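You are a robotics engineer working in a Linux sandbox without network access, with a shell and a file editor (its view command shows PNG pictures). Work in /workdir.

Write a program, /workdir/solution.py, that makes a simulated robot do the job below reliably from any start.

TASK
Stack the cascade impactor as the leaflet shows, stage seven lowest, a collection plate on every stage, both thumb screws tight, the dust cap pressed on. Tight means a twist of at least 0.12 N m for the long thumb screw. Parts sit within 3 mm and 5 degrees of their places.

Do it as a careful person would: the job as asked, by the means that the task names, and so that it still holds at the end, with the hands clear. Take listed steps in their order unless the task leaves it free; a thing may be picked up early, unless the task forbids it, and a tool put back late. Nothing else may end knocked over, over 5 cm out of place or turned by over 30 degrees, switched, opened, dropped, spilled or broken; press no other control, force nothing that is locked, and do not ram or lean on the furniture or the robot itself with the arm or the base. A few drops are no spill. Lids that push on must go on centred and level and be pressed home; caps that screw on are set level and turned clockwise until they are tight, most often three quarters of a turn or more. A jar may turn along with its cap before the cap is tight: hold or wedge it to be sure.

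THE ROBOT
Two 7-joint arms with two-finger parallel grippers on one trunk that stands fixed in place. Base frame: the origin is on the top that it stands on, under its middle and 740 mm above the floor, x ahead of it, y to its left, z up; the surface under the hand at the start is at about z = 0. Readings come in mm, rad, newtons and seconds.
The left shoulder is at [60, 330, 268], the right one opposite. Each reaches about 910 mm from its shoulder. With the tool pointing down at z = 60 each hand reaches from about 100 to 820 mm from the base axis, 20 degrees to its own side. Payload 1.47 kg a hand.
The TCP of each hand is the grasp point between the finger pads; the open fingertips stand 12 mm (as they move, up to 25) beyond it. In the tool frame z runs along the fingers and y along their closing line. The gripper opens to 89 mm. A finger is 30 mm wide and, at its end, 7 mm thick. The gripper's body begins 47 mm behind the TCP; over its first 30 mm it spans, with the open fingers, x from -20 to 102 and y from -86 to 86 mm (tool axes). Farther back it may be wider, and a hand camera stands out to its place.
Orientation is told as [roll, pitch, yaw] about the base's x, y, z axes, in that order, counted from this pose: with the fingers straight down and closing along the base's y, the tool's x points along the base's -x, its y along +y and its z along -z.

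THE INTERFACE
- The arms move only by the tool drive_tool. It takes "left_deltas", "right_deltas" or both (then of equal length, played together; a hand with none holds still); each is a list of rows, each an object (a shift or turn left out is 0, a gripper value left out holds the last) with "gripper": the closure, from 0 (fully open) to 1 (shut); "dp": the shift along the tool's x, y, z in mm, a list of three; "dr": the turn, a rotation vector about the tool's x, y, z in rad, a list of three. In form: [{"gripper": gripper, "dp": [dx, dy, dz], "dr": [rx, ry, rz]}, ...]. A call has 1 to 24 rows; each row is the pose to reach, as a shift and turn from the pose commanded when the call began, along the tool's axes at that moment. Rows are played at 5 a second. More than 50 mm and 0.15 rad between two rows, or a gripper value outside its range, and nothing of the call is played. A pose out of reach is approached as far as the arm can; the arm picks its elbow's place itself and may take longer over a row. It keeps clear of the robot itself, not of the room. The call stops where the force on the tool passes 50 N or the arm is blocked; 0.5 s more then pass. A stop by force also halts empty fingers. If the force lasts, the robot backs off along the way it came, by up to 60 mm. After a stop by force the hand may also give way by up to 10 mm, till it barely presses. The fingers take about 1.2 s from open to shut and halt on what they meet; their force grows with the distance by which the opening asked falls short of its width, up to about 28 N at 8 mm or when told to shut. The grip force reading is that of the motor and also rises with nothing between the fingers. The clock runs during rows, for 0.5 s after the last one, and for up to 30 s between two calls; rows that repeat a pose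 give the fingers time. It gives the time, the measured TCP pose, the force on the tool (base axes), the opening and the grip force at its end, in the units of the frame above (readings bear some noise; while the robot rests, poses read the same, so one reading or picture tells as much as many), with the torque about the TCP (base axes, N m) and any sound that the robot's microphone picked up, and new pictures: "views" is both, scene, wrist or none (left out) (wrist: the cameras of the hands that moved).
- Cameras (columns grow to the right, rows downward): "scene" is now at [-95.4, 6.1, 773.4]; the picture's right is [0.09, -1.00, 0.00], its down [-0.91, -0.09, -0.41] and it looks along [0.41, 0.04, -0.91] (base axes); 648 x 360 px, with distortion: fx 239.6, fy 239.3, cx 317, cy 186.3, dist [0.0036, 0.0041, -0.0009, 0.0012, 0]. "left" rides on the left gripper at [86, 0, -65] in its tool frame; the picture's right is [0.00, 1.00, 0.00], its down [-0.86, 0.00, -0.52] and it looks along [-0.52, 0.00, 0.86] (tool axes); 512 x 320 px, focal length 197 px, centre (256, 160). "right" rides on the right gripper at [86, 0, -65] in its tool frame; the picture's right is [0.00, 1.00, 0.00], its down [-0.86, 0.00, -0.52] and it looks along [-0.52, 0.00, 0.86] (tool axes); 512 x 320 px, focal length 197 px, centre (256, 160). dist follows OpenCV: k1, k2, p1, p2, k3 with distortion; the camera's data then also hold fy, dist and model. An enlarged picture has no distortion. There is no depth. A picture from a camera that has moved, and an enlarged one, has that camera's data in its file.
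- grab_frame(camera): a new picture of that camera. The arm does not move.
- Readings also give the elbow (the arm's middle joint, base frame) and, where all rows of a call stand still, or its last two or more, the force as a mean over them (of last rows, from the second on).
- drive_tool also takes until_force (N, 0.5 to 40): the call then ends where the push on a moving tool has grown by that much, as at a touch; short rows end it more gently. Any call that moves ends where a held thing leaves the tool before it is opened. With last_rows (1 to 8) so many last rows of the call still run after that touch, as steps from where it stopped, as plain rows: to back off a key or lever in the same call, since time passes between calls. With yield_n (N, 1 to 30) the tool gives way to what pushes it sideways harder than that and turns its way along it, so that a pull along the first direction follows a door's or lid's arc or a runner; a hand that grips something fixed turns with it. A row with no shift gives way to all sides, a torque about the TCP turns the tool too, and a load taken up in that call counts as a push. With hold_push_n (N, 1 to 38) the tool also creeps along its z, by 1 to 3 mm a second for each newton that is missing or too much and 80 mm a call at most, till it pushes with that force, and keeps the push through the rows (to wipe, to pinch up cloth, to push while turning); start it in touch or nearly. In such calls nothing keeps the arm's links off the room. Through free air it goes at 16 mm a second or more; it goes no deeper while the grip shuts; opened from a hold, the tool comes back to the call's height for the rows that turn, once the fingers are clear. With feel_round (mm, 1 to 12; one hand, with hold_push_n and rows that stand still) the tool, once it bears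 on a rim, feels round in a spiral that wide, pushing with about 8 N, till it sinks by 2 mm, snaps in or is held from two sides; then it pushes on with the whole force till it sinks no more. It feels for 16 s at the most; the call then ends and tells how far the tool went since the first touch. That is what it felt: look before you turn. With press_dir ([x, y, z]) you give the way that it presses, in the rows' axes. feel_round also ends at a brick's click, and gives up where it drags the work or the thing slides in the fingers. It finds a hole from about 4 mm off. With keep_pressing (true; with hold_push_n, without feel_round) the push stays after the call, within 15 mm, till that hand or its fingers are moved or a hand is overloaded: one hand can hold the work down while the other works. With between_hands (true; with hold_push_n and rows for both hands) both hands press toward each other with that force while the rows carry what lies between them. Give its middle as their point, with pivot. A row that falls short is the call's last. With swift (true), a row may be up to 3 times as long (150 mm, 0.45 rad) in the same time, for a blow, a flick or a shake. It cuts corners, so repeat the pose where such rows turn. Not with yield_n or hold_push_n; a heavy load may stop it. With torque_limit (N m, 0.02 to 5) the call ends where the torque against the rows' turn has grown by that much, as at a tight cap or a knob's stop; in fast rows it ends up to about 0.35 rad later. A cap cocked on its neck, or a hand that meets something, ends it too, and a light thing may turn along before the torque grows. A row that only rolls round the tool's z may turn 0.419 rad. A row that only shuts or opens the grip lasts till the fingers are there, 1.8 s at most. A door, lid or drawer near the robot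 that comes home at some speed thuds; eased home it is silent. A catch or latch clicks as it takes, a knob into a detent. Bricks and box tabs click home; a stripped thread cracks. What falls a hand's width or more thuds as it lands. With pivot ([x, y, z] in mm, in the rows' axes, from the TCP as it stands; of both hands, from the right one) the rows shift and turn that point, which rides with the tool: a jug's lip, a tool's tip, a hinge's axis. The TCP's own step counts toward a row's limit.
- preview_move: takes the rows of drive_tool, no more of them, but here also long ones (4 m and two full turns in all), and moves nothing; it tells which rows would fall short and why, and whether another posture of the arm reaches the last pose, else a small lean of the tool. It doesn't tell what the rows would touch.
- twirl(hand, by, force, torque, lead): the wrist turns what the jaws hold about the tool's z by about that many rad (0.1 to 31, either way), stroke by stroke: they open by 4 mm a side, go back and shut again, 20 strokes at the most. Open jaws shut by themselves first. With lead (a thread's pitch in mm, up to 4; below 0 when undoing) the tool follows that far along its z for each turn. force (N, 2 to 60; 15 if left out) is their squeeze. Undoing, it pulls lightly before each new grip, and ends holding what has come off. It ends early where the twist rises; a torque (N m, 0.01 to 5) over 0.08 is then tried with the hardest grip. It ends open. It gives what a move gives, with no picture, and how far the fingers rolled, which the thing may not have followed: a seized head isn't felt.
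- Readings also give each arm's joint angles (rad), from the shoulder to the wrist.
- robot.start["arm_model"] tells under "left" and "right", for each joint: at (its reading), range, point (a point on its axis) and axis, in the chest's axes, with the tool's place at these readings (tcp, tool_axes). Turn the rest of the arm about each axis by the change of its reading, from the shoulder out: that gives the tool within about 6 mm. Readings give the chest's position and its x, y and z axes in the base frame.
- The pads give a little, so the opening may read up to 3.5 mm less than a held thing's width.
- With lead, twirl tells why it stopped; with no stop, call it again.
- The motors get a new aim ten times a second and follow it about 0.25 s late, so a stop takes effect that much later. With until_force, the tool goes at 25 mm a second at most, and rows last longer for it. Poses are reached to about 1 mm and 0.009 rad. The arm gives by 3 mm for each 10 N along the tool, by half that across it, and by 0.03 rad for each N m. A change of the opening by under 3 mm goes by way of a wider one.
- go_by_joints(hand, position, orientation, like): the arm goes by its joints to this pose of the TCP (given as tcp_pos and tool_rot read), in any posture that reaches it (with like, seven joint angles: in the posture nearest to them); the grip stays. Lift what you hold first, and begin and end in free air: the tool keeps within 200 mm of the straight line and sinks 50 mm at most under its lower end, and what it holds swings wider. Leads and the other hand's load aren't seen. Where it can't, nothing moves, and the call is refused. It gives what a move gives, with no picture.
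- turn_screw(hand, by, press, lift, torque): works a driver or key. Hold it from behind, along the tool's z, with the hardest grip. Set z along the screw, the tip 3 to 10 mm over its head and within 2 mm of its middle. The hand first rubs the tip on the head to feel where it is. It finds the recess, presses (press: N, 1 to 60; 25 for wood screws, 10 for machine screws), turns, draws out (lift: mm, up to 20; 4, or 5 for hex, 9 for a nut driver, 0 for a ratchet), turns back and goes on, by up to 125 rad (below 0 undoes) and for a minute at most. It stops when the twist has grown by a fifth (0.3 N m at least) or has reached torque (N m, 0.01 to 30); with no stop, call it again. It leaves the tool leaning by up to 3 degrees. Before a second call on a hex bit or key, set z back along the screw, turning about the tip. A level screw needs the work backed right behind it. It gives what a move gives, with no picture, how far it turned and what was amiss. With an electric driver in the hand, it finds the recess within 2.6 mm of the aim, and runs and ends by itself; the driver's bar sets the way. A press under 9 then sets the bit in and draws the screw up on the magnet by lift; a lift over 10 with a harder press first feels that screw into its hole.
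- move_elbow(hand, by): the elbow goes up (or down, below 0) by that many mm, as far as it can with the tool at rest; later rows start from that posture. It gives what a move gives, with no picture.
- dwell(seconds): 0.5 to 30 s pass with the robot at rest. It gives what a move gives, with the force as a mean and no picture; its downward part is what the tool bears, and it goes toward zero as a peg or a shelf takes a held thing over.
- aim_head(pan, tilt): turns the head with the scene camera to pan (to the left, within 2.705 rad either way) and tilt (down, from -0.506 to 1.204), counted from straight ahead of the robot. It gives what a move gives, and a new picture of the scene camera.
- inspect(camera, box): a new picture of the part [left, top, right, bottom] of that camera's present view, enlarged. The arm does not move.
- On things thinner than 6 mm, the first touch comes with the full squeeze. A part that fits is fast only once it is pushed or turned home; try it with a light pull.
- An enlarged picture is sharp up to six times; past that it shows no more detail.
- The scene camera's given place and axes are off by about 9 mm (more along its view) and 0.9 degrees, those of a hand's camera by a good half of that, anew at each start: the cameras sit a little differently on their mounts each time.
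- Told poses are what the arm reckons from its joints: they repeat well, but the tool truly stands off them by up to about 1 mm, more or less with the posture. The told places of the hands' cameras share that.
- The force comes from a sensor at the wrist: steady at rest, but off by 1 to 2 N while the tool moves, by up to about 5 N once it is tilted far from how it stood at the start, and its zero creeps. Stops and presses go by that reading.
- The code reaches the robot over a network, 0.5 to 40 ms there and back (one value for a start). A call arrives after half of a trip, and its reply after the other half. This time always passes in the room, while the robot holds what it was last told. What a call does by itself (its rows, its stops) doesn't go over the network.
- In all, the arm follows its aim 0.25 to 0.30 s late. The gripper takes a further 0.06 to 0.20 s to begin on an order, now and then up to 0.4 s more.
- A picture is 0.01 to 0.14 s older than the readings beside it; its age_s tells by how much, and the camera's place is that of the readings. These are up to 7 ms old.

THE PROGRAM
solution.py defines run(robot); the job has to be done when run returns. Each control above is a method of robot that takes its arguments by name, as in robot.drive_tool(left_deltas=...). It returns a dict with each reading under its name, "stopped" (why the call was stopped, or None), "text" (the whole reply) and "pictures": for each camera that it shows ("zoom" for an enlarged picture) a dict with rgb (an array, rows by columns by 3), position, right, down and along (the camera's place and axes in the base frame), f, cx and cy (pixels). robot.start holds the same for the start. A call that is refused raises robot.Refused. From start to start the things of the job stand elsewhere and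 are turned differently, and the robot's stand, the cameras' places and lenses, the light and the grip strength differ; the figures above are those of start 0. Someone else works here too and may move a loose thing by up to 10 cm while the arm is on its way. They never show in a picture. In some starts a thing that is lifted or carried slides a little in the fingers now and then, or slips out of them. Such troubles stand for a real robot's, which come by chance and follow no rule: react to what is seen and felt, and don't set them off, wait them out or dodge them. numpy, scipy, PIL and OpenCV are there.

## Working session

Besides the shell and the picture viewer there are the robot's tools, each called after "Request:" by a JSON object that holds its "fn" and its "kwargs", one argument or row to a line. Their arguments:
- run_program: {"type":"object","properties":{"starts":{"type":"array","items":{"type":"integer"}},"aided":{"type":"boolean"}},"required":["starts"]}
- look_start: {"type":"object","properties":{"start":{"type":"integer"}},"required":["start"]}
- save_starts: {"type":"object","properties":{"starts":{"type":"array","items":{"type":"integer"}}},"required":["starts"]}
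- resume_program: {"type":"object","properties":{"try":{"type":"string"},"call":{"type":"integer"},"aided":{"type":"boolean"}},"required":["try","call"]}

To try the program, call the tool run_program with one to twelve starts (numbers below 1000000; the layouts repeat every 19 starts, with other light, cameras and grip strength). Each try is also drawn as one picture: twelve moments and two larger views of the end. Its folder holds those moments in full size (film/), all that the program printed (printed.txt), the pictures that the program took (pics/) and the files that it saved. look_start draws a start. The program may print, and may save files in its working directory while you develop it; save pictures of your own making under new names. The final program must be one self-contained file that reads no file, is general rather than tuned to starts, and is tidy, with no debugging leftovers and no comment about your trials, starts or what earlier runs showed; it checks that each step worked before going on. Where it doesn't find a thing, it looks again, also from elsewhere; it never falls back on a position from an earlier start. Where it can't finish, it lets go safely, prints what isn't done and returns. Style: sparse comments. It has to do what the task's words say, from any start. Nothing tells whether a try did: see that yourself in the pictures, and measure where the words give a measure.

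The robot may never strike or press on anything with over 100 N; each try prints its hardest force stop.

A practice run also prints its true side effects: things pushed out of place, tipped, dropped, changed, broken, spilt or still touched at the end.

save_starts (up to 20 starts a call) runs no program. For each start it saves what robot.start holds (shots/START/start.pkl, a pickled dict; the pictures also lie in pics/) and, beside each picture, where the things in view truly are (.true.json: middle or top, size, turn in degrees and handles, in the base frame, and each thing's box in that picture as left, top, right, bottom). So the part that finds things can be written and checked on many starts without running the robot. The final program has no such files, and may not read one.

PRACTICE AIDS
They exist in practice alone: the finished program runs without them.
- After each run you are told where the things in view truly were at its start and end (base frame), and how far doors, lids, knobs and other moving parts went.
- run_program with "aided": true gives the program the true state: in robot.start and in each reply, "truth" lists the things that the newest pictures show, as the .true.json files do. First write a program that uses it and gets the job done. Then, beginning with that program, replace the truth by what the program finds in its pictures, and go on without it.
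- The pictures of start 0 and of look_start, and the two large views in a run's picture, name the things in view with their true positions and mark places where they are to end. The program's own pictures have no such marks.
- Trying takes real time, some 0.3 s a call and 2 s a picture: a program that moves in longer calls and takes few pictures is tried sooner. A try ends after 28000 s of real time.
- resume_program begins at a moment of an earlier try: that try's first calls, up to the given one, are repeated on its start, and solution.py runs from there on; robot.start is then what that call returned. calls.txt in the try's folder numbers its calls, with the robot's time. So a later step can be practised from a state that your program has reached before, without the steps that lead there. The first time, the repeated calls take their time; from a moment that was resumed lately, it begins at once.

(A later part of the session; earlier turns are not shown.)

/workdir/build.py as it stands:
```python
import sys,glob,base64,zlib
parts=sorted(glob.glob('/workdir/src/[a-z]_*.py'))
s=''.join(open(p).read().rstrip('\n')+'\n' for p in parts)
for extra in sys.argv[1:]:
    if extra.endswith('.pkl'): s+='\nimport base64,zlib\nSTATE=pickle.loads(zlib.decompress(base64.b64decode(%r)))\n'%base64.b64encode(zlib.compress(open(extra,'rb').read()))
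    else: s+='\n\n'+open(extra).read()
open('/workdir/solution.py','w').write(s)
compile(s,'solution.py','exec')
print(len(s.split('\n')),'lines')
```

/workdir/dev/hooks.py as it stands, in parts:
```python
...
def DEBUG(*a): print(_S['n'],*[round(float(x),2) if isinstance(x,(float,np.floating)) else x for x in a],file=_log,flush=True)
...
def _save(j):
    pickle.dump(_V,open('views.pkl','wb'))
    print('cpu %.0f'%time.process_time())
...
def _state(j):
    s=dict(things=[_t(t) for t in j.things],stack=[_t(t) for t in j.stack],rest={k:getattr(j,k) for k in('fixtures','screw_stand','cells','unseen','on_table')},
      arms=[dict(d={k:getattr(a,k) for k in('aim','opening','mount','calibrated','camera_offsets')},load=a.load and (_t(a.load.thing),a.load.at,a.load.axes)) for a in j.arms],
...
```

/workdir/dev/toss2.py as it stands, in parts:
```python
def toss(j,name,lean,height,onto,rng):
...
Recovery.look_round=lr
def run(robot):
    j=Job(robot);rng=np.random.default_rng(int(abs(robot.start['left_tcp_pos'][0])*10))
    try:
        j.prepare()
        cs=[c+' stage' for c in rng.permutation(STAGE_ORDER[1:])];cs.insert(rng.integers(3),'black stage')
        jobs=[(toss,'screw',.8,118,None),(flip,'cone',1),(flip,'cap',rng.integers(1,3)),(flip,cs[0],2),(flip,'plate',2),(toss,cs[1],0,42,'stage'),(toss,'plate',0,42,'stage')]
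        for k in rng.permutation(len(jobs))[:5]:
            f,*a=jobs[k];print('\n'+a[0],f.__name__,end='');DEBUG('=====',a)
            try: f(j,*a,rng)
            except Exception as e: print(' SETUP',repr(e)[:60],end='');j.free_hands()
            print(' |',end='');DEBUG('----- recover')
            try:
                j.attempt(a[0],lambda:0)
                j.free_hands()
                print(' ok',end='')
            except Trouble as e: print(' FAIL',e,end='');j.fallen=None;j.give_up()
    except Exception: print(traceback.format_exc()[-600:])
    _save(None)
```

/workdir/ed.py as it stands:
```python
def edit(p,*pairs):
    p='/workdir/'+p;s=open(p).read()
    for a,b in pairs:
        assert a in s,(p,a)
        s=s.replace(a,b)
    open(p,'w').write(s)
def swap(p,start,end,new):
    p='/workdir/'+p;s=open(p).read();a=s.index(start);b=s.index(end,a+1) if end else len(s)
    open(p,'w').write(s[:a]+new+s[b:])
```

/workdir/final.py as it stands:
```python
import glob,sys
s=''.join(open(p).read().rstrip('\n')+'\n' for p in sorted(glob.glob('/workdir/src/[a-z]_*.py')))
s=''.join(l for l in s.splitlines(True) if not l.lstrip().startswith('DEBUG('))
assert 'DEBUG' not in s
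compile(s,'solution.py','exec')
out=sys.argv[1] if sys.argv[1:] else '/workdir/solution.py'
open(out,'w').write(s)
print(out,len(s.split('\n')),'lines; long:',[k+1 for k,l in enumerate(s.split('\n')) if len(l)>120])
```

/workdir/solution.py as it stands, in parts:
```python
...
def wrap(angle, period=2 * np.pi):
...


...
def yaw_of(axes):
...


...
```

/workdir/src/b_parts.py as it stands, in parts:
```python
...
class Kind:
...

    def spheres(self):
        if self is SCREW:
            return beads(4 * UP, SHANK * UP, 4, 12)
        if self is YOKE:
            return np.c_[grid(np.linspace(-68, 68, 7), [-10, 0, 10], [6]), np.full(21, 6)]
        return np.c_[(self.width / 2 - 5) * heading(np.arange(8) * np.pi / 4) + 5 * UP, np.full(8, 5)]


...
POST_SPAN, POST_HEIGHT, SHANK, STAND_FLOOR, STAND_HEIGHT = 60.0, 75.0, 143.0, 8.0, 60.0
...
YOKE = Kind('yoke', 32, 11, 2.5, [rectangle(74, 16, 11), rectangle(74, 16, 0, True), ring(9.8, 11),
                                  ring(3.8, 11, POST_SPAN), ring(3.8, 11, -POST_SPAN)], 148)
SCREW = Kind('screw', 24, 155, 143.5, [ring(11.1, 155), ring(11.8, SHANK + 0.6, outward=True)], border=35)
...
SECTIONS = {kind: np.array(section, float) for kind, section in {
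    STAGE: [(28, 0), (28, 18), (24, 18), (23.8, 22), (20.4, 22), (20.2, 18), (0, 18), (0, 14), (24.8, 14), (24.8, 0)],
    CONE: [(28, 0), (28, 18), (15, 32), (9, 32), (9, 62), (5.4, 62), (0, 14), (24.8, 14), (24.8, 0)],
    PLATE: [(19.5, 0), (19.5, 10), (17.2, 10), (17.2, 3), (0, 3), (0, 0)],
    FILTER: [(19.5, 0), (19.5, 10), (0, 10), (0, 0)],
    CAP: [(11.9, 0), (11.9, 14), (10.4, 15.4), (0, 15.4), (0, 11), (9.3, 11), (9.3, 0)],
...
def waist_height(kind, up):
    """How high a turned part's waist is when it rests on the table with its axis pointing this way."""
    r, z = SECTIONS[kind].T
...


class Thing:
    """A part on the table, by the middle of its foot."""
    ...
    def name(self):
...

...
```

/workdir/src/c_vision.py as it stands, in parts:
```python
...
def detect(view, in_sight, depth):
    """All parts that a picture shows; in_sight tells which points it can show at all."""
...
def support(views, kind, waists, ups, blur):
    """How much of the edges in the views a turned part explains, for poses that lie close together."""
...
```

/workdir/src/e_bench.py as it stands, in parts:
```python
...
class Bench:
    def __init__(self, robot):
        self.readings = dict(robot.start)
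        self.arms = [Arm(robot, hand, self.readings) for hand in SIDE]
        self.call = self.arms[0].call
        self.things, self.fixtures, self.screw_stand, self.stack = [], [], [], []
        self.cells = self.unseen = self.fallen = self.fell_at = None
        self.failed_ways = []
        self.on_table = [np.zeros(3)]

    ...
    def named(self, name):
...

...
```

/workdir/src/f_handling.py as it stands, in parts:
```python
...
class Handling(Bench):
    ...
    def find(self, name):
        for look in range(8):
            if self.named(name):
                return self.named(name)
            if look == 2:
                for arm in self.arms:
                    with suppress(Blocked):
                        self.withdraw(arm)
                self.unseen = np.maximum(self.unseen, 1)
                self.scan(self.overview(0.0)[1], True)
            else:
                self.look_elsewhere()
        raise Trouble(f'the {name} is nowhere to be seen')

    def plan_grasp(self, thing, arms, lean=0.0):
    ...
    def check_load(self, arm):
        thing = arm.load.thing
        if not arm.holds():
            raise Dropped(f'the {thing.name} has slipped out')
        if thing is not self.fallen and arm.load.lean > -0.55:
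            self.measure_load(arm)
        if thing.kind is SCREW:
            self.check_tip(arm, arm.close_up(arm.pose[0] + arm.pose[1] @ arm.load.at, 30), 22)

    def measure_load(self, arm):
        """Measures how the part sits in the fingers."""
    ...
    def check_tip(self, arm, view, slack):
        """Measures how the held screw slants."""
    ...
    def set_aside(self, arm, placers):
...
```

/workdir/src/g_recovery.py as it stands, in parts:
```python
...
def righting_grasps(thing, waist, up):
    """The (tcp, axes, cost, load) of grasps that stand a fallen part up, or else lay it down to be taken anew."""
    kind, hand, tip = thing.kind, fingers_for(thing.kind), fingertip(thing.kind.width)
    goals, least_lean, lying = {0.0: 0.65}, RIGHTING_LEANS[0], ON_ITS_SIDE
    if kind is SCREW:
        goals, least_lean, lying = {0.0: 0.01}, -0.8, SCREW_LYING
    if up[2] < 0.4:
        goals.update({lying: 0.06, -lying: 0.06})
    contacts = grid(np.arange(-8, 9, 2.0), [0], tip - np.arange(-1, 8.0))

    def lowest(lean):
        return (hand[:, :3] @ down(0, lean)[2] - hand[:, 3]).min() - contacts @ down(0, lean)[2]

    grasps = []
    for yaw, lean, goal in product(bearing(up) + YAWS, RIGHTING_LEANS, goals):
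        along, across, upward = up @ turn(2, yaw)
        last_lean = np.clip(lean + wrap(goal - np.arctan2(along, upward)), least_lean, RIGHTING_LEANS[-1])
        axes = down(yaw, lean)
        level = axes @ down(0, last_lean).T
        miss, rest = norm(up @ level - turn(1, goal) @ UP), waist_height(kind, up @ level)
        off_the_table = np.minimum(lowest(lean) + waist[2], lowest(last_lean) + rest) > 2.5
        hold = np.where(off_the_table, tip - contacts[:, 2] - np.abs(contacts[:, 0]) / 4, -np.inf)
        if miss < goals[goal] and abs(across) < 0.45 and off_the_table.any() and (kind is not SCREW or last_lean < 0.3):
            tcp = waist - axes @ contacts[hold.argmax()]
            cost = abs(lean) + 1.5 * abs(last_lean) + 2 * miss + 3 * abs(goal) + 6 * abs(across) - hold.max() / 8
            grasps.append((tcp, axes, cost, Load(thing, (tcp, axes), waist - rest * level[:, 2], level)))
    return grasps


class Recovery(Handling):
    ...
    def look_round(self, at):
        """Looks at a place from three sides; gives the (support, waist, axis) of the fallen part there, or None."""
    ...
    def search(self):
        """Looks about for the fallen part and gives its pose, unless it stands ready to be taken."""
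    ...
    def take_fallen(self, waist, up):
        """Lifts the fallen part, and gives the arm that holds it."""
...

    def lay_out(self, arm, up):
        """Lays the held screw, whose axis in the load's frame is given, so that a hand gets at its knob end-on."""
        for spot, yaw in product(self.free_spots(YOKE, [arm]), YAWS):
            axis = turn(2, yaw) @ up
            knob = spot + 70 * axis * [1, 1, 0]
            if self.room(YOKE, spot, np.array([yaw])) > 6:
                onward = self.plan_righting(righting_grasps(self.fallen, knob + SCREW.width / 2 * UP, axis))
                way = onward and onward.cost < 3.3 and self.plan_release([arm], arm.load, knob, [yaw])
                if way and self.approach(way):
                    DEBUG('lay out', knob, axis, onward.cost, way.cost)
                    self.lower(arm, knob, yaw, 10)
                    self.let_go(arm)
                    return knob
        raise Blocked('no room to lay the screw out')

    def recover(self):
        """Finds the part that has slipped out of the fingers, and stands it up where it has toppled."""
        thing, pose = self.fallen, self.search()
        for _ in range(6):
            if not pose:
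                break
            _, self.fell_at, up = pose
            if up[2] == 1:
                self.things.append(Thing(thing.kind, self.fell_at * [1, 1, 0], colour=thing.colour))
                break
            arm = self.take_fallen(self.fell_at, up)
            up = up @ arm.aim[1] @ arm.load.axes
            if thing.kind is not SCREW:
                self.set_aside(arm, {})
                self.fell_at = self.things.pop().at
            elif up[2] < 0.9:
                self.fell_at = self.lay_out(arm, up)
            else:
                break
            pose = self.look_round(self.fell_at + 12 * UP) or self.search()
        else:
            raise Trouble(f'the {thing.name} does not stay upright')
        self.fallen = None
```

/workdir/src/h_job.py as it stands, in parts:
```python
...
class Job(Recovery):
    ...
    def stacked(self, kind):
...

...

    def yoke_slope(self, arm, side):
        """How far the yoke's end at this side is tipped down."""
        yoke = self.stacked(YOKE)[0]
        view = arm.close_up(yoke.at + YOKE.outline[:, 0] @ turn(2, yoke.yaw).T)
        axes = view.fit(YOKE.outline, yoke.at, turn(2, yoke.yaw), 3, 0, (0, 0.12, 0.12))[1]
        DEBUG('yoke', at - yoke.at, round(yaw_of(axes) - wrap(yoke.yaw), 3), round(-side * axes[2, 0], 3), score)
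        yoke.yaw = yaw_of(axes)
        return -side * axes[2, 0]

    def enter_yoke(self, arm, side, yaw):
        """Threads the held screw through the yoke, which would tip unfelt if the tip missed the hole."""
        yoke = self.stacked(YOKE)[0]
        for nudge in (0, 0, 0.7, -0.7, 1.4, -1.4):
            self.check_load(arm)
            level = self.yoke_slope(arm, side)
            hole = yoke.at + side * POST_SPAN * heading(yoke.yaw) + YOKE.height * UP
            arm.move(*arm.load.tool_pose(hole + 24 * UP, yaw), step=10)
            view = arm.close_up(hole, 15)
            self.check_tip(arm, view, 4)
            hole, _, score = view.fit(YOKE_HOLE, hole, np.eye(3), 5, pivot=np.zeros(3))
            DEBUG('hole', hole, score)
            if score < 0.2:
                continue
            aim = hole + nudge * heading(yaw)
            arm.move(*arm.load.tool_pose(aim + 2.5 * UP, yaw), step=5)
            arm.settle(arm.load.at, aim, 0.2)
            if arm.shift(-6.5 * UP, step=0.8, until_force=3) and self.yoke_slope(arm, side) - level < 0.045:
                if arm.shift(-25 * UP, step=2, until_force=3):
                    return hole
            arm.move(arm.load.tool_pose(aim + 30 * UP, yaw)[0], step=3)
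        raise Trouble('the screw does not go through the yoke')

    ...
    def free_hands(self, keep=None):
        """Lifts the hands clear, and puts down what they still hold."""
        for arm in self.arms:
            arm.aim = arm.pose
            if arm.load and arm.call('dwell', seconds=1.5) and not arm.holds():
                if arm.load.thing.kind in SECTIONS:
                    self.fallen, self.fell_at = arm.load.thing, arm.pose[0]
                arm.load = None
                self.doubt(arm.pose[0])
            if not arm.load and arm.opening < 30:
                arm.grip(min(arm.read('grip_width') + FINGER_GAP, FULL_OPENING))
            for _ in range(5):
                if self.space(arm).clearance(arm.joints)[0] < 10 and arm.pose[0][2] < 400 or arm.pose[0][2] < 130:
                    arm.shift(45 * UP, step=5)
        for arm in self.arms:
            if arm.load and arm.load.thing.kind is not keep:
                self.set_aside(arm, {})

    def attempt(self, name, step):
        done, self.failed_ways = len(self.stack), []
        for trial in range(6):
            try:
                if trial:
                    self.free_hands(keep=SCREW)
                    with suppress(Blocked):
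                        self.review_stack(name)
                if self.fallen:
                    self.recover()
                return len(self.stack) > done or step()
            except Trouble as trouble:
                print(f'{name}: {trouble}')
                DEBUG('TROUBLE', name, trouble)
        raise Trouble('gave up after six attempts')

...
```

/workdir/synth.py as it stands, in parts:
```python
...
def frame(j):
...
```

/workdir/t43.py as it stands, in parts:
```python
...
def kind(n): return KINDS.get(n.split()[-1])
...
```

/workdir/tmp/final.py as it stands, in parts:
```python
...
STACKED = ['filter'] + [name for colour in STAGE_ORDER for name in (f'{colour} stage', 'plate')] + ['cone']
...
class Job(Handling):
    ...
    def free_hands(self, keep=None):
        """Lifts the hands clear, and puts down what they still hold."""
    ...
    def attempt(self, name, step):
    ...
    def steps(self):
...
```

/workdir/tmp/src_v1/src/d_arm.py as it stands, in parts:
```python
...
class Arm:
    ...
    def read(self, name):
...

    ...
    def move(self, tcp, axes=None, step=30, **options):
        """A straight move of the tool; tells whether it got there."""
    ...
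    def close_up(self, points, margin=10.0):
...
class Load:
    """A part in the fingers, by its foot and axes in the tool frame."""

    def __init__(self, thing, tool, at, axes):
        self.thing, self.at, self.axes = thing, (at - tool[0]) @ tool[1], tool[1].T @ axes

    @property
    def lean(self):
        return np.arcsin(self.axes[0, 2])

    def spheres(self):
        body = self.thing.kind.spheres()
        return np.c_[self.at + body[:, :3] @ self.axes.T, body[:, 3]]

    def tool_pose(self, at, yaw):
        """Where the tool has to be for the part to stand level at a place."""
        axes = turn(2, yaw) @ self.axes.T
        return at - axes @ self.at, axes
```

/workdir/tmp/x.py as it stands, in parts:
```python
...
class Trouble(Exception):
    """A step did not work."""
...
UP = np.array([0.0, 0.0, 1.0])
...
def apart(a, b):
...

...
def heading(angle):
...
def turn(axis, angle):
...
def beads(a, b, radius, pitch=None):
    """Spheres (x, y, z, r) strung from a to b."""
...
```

View /workdir/tmp/m.png

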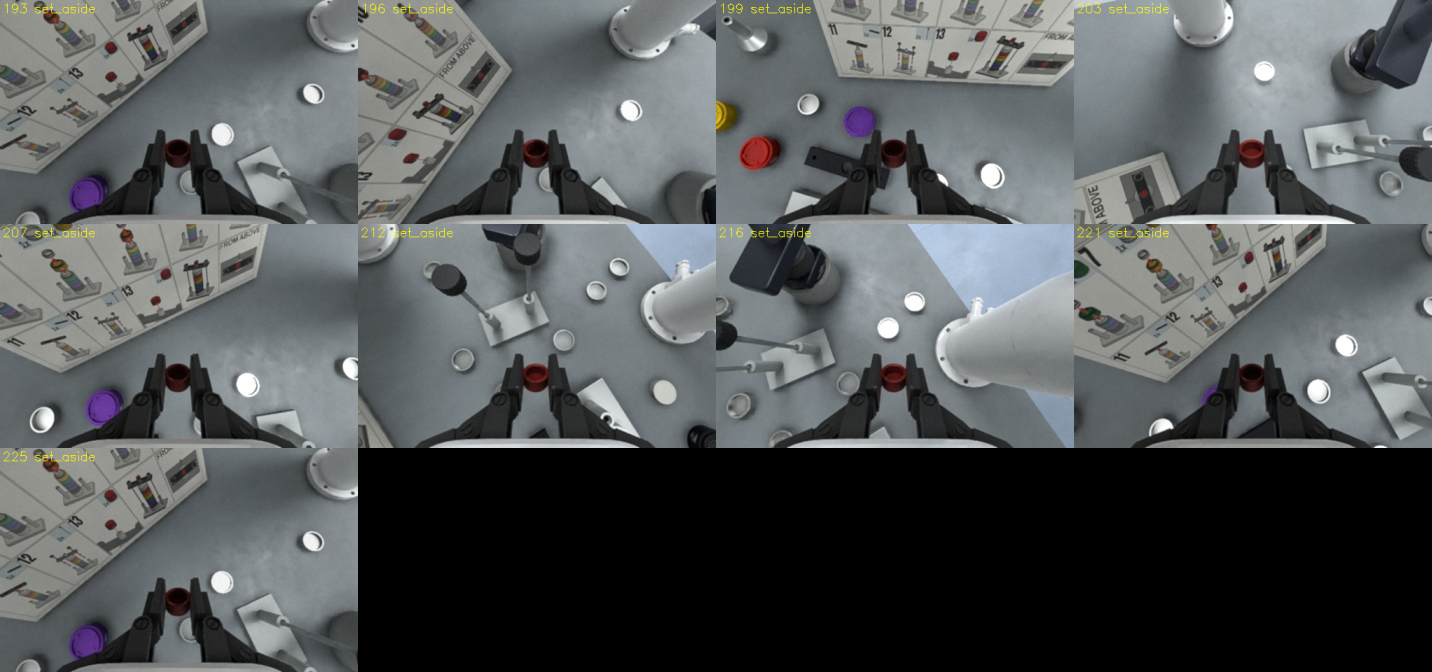

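```bash
cd /workdir && cat > t47.py <<'E'
from vw import *
for d in load('034_start216'):
    if d['n'] in (193,196,199) :
        print(d['n'],d['tool'][0],[(t.name,t.at) for t in detect(d['view'],lambda p:np.ones(len(p),bool),5) if apart(t.at,d['tool'][0])<70])
E
python3 t47.py
python3 - <<'E'
from ed import *
edit('src/b_parts.py',("""    def spheres(self):
        if self is SCREW:
            return beads(4 * UP, SHANK * UP, 4, 12)
""","""    def spheres(self, up):
        if self is SCREW:
            tip = waist_height(self, up) * UP - self.waist * up
            return beads(tip + 4 * up, tip + SHANK * up, 4, 12)
"""),("""        return np.c_[(self.width / 2 - 5) * heading(np.arange(8) * np.pi / 4) + 5 * UP, np.full(8, 5)]
""","""        rim = (self.width / 2 - 5) * heading(np.arange(8) * np.pi / 4)
        return np.c_[np.vstack([rim, np.zeros(3)]) + 5 * UP, np.full(9, 5)]
"""))
edit('src/d_arm.py',('''    """A part in the fingers, by its foot and axes in the tool frame."""

    def __init__(self, thing, tool, at, axes):
        self.thing, self.at, self.axes = thing, (at - tool[0]) @ tool[1], tool[1].T @ axes
''','''    """A held part, by the foot and axes with which it is to stand, in the tool frame; up is its own axis in those."""

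    def __init__(self, thing, tool, at, axes, up=UP):
        self.thing, self.at, self.axes, self.up = thing, (at - tool[0]) @ tool[1], tool[1].T @ axes, up
'''),("self.thing.kind.spheres()","self.thing.kind.spheres(self.up)"))
edit('src/f_handling.py',("""        if thing is not self.fallen and arm.load.lean > -0.55:
            self.measure_load(arm)
        if thing.kind is SCREW:
            self.check_tip(arm, arm.close_up(arm.pose[0] + arm.pose[1] @ arm.load.at, 30), 22)
""","""        side_on = thing.kind is SCREW and arm.load.lean < -0.52
        if side_on:
            self.measure_knob(arm)
        elif thing is not self.fallen:
            self.measure_load(arm)
        if thing.kind is SCREW:
            self.check_tip(arm, arm.close_up(arm.pose[0] + arm.pose[1] @ arm.load.at, 30), (5, 15) if side_on else 22)

    def measure_knob(self, arm):
        \"\"\"Measures how far along its axis a screw sits in the fingers, from the side.\"\"\"
        load = arm.load
        knob = load.at + SCREW.waist * load.axes[:, 2]
        view = arm.close_up(arm.pose[0] + arm.pose[1] @ knob, 40)
        tcp, axes = view.tool
        shifts = np.outer(np.linspace(-5, 5, 51), load.axes[:, 2])
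        scores = support([view], SCREW, tcp + (knob + shifts) @ axes.T, (axes @ load.axes).T[2:], 0)
        DEBUG('knob side', shifts[scores.argmax()], scores.max())
        load.at += shifts[scores.argmax()]
"""),
("""        raise Trouble(f'the {name} is nowhere to be seen')
""","""        colour, _, noun = name.rpartition(' ')
        self.fallen = next((Thing(kind, self.fell_at, colour=colour) for kind in SECTIONS if kind.name == noun), None)
        raise Trouble(f'the {name} is nowhere to be seen')
"""))
edit('src/e_bench.py',("""        self.cells = self.unseen = self.fallen = self.fell_at = None
""","""        self.cells = self.unseen = self.fallen = None
        self.fell_at = 300 * heading(0)
"""))
edit('src/g_recovery.py',("""            grasps.append((tcp, axes, cost, Load(thing, (tcp, axes), waist - rest * level[:, 2], level)))
""","""            grasps.append((tcp, axes, cost, Load(thing, (tcp, axes), waist - rest * level[:, 2], level, up @ level)))
"""),
('''    def lay_out(self, arm, up):
        """Lays the held screw, whose axis in the load's frame is given, so that a hand gets at its knob end-on."""
''','''    def lay_out(self, arm):
        """Lays the held screw so that a hand gets at its knob end-on, and gives the knob's place."""
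'''),("axis = turn(2, yaw) @ up","axis = turn(2, yaw) @ arm.load.up"))
s=open('src/g_recovery.py').read()
s=s[:s.index('    def recover(self):')]+'''    def put_fallen_down(self, arm):
        if self.fallen.kind is SCREW:
            self.fell_at = self.lay_out(arm)
        else:
            self.set_aside(arm, {})
            self.fell_at = self.things.pop().at

    def recover(self):
        """Finds the part that has fallen, and stands it up where it has toppled; a screw stays in the hand."""
        thing, pose = self.fallen, self.search()
        for _ in range(6):
            if not pose:
                return
            _, self.fell_at, up = pose
            if up[2] == 1:
                return self.things.append(Thing(thing.kind, self.fell_at * [1, 1, 0], colour=thing.colour))
            arm = self.take_fallen(self.fell_at, up)
            if thing.kind is SCREW and arm.load.up[2] > 0.9:
                return
            self.put_fallen_down(arm)
            pose = self.look_round(self.fell_at + 12 * UP) or self.search()
        raise Trouble(f'the {thing.name} does not stay upright')
'''
open('src/g_recovery.py','w').write(s)
edit('src/h_job.py',("""            level = self.yoke_slope(arm, side)
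            hole = yoke.at + side * POST_SPAN * heading(yoke.yaw) + YOKE.height * UP
            arm.move(*arm.load.tool_pose(hole + 24 * UP, yaw), step=10)
""","""            arm.move(*arm.load.tool_pose(self.hole(side) + (24 + 16 * min(arm.load.lean, 0)) * UP, yaw), step=10)
            level, hole = self.yoke_slope(arm, side), self.hole(side)
"""),("""        yoke = self.stacked(YOKE)[0]
        for nudge in""","""        for nudge in"""),
("""    def yoke_slope(self, arm, side):""","""    def hole(self, side):
        yoke = self.stacked(YOKE)[0]
        return yoke.at + side * POST_SPAN * heading(yoke.yaw) + YOKE.height * UP

    def yoke_slope(self, arm, side):"""),
("""            if arm.load and arm.load.thing.kind is not keep:
""","""            if arm.load and arm.load.thing is self.fallen:
                self.put_fallen_down(arm)
            elif arm.load and arm.load.thing.kind is not keep:
"""),
("""                if self.fallen:
                    self.recover()
""","""                if self.fallen and (trial < 3 or not self.named(self.fallen.name)):
                    self.recover()
                self.fallen = None
"""),("self.fallen, self.fell_at = arm.load.thing, arm.pose[0]","self.fallen, self.fell_at = arm.load.thing, arm.pose[0] * [1, 1, 0]"))
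E
grep -n "fell_at" src/*.py | cut -c1-140
```

```text
193 [325.43   8.48 146.34] [('red stage', array([323.76,  15.29,   0.  ]))]
196 [279.49 -88.14 146.26] [('red stage', array([279.61, -77.41,   0.  ]))]
199 [378.36  87.48 146.57] [('red stage', array([371.83,  92.1 ,   0.  ]))]
src/e_bench.py:40:        self.fell_at = 300 * heading(0)
src/f_handling.py:105:        self.fallen = next((Thing(kind, self.fell_at, colour=colour) for kind in SECTIONS if kind.name == noun), None)
src/g_recovery.py:71:        self.unseen = np.maximum(self.unseen, np.exp(-apart(self.cells, self.fell_at) / 300))
src/g_recovery.py:72:        self.doubt(self.fell_at)
src/g_recovery.py:77:            for at in strays(view, thing, self.fell_at, partial(self.in_the_open, view)):
src/g_recovery.py:117:            self.fell_at = self.lay_out(arm)
src/g_recovery.py:120:            self.fell_at = self.things.pop().at
src/g_recovery.py:128:            _, self.fell_at, up = pose
src/g_recovery.py:130:                return self.things.append(Thing(thing.kind, self.fell_at * [1, 1, 0], colour=thing.colour))
src/g_recovery.py:131:            arm = self.take_fallen(self.fell_at, up)
src/g_recovery.py:135:            pose = self.look_round(self.fell_at + 12 * UP) or self.search()
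src/h_job.py:410:                    self.fallen, self.fell_at = arm.load.thing, arm.pose[0] * [1, 1, 0]
```

```bash
cd /workdir && python3 - <<'E'
s=open('dev/toss2.py').read()
s=s[:s.index('def run(robot):')]+'''
STACKED[:]=[n for n in STACKED if n not in('plate','filter')]
def run(robot):
    j=Job(robot);rng=np.random.default_rng(int(abs(robot.start['left_tcp_pos'][0])*10))
    try:
        for name,step in j.steps():
            if name=='tightening': break
            if name=='screw':
                print('\\n'+name,end='');DEBUG('=====',[name])
                try: toss(j,'screw',.8,118,None,rng)
                except Trouble as e: print(' SETUP',repr(e)[:60],end='');j.free_hands(SCREW)
                DEBUG('----- recover')
            j.attempt(name,step);DEBUG(_state(j))
        print(' DONE')
    except Trouble as e: print(' FAIL',e)
    except Exception: print(traceback.format_exc()[-600:])
    _save(None)
'''
open('dev/toss4.py','w').write(s)
E
python3 final.py tmp/final.py && python3 lint.py tmp/final.py; OMP_NUM_THREADS=1 timeout 500 python3 sim.py 0 3 2>&1 | tail; python3 build.py dev/hooks.py dev/toss4.py
```

```text
tmp/final.py 2279 lines; long: []
unused local arm_spheres frames
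unused local arm_spheres points
unused local arm_spheres mirror
unused local follow points
unused local rectangle outward
unused local rectangle pitch
unused local grain points
unused local shade at
unused local shade z
unused local shade around
unused local detect suits
unused local detect foot
unused local tumbled places
unused local genexpr radii
unused local leaflet_blocks at
unused local leaflet_blocks yaw
unused local named name
unused local blocks without
unused local calibrate outward
unused local calibrate tcp
unused local plan_release at
unused local free_spots hull
unused local good_spots there
unused local stacked kind
unused local ease_base blocks
unused local ease_base rim
unused local lambda side
  File "/workdir/src/h_job.py", line 253, in insert_screw
    hole = self.enter_yoke(arm, side, yaw)
  File "/workdir/src/h_job.py", line 235, in enter_yoke
    level, hole = self.yoke_slope(arm, side), self.hole(side)
                  ~~~~~~~~~~~~~~~^^^^^^^^^^^
  File "/workdir/src/h_job.py", line 226, in yoke_slope
    DEBUG('yoke', at - yoke.at, round(yaw_of(axes) - wrap(yoke.yaw), 3), round(-side * axes[2, 0], 3), score)
                  ^^
NameError: name 'at' is not defined

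2415 lines
```

```bash
cd /workdir && python3 - <<'E'
from ed import *
edit('src/h_job.py',("DEBUG('yoke', at - yoke.at, round(yaw_of(axes) - wrap(yoke.yaw), 3), round(-side * axes[2, 0], 3), score)","DEBUG('yoke', round(yaw_of(axes) - wrap(yoke.yaw), 3), round(-side * axes[2, 0], 3))"))
E
OMP_NUM_THREADS=1 timeout 500 python3 sim.py 0 8 2>&1 | tail; python3 build.py dev/hooks.py dev/toss4.py; python3 lint.py solution.py | grep -v 'unused local' | head
```

```text
0 22s 566 133 pla:g1.3,relay,r pla:g1.2,relay,r pla:g2.8,relay,r
8 38s 666 156 sur:<ease [175. 354.   0.] [ 37.24 -21.5    0.  ]>,<TOUCH d -3>,<TOUCH d -5>,<TOUCH d -3>,<TOUCH d -5> bla:relay,r pla:R310/113/6,r pur:relay,r blu:relay,r pla:r1.3 gre:r1.2 pla:l(-0.20)1.6 yel:l(-0.20)1.6 pla:l1.3 ora:l1.3 pla:g1.8,relay,l pla:g2.2,relay,l yok:l1.6 scr:roll5.4 tig:roll5.3 tig:roll5.1
2415 lines
unused MISS
unused _restore
unused flip
long 2327 209
long 2330 204
long 2337 205
long 2338 130
long 2349 160
long 2350 175
long 2354 135
```

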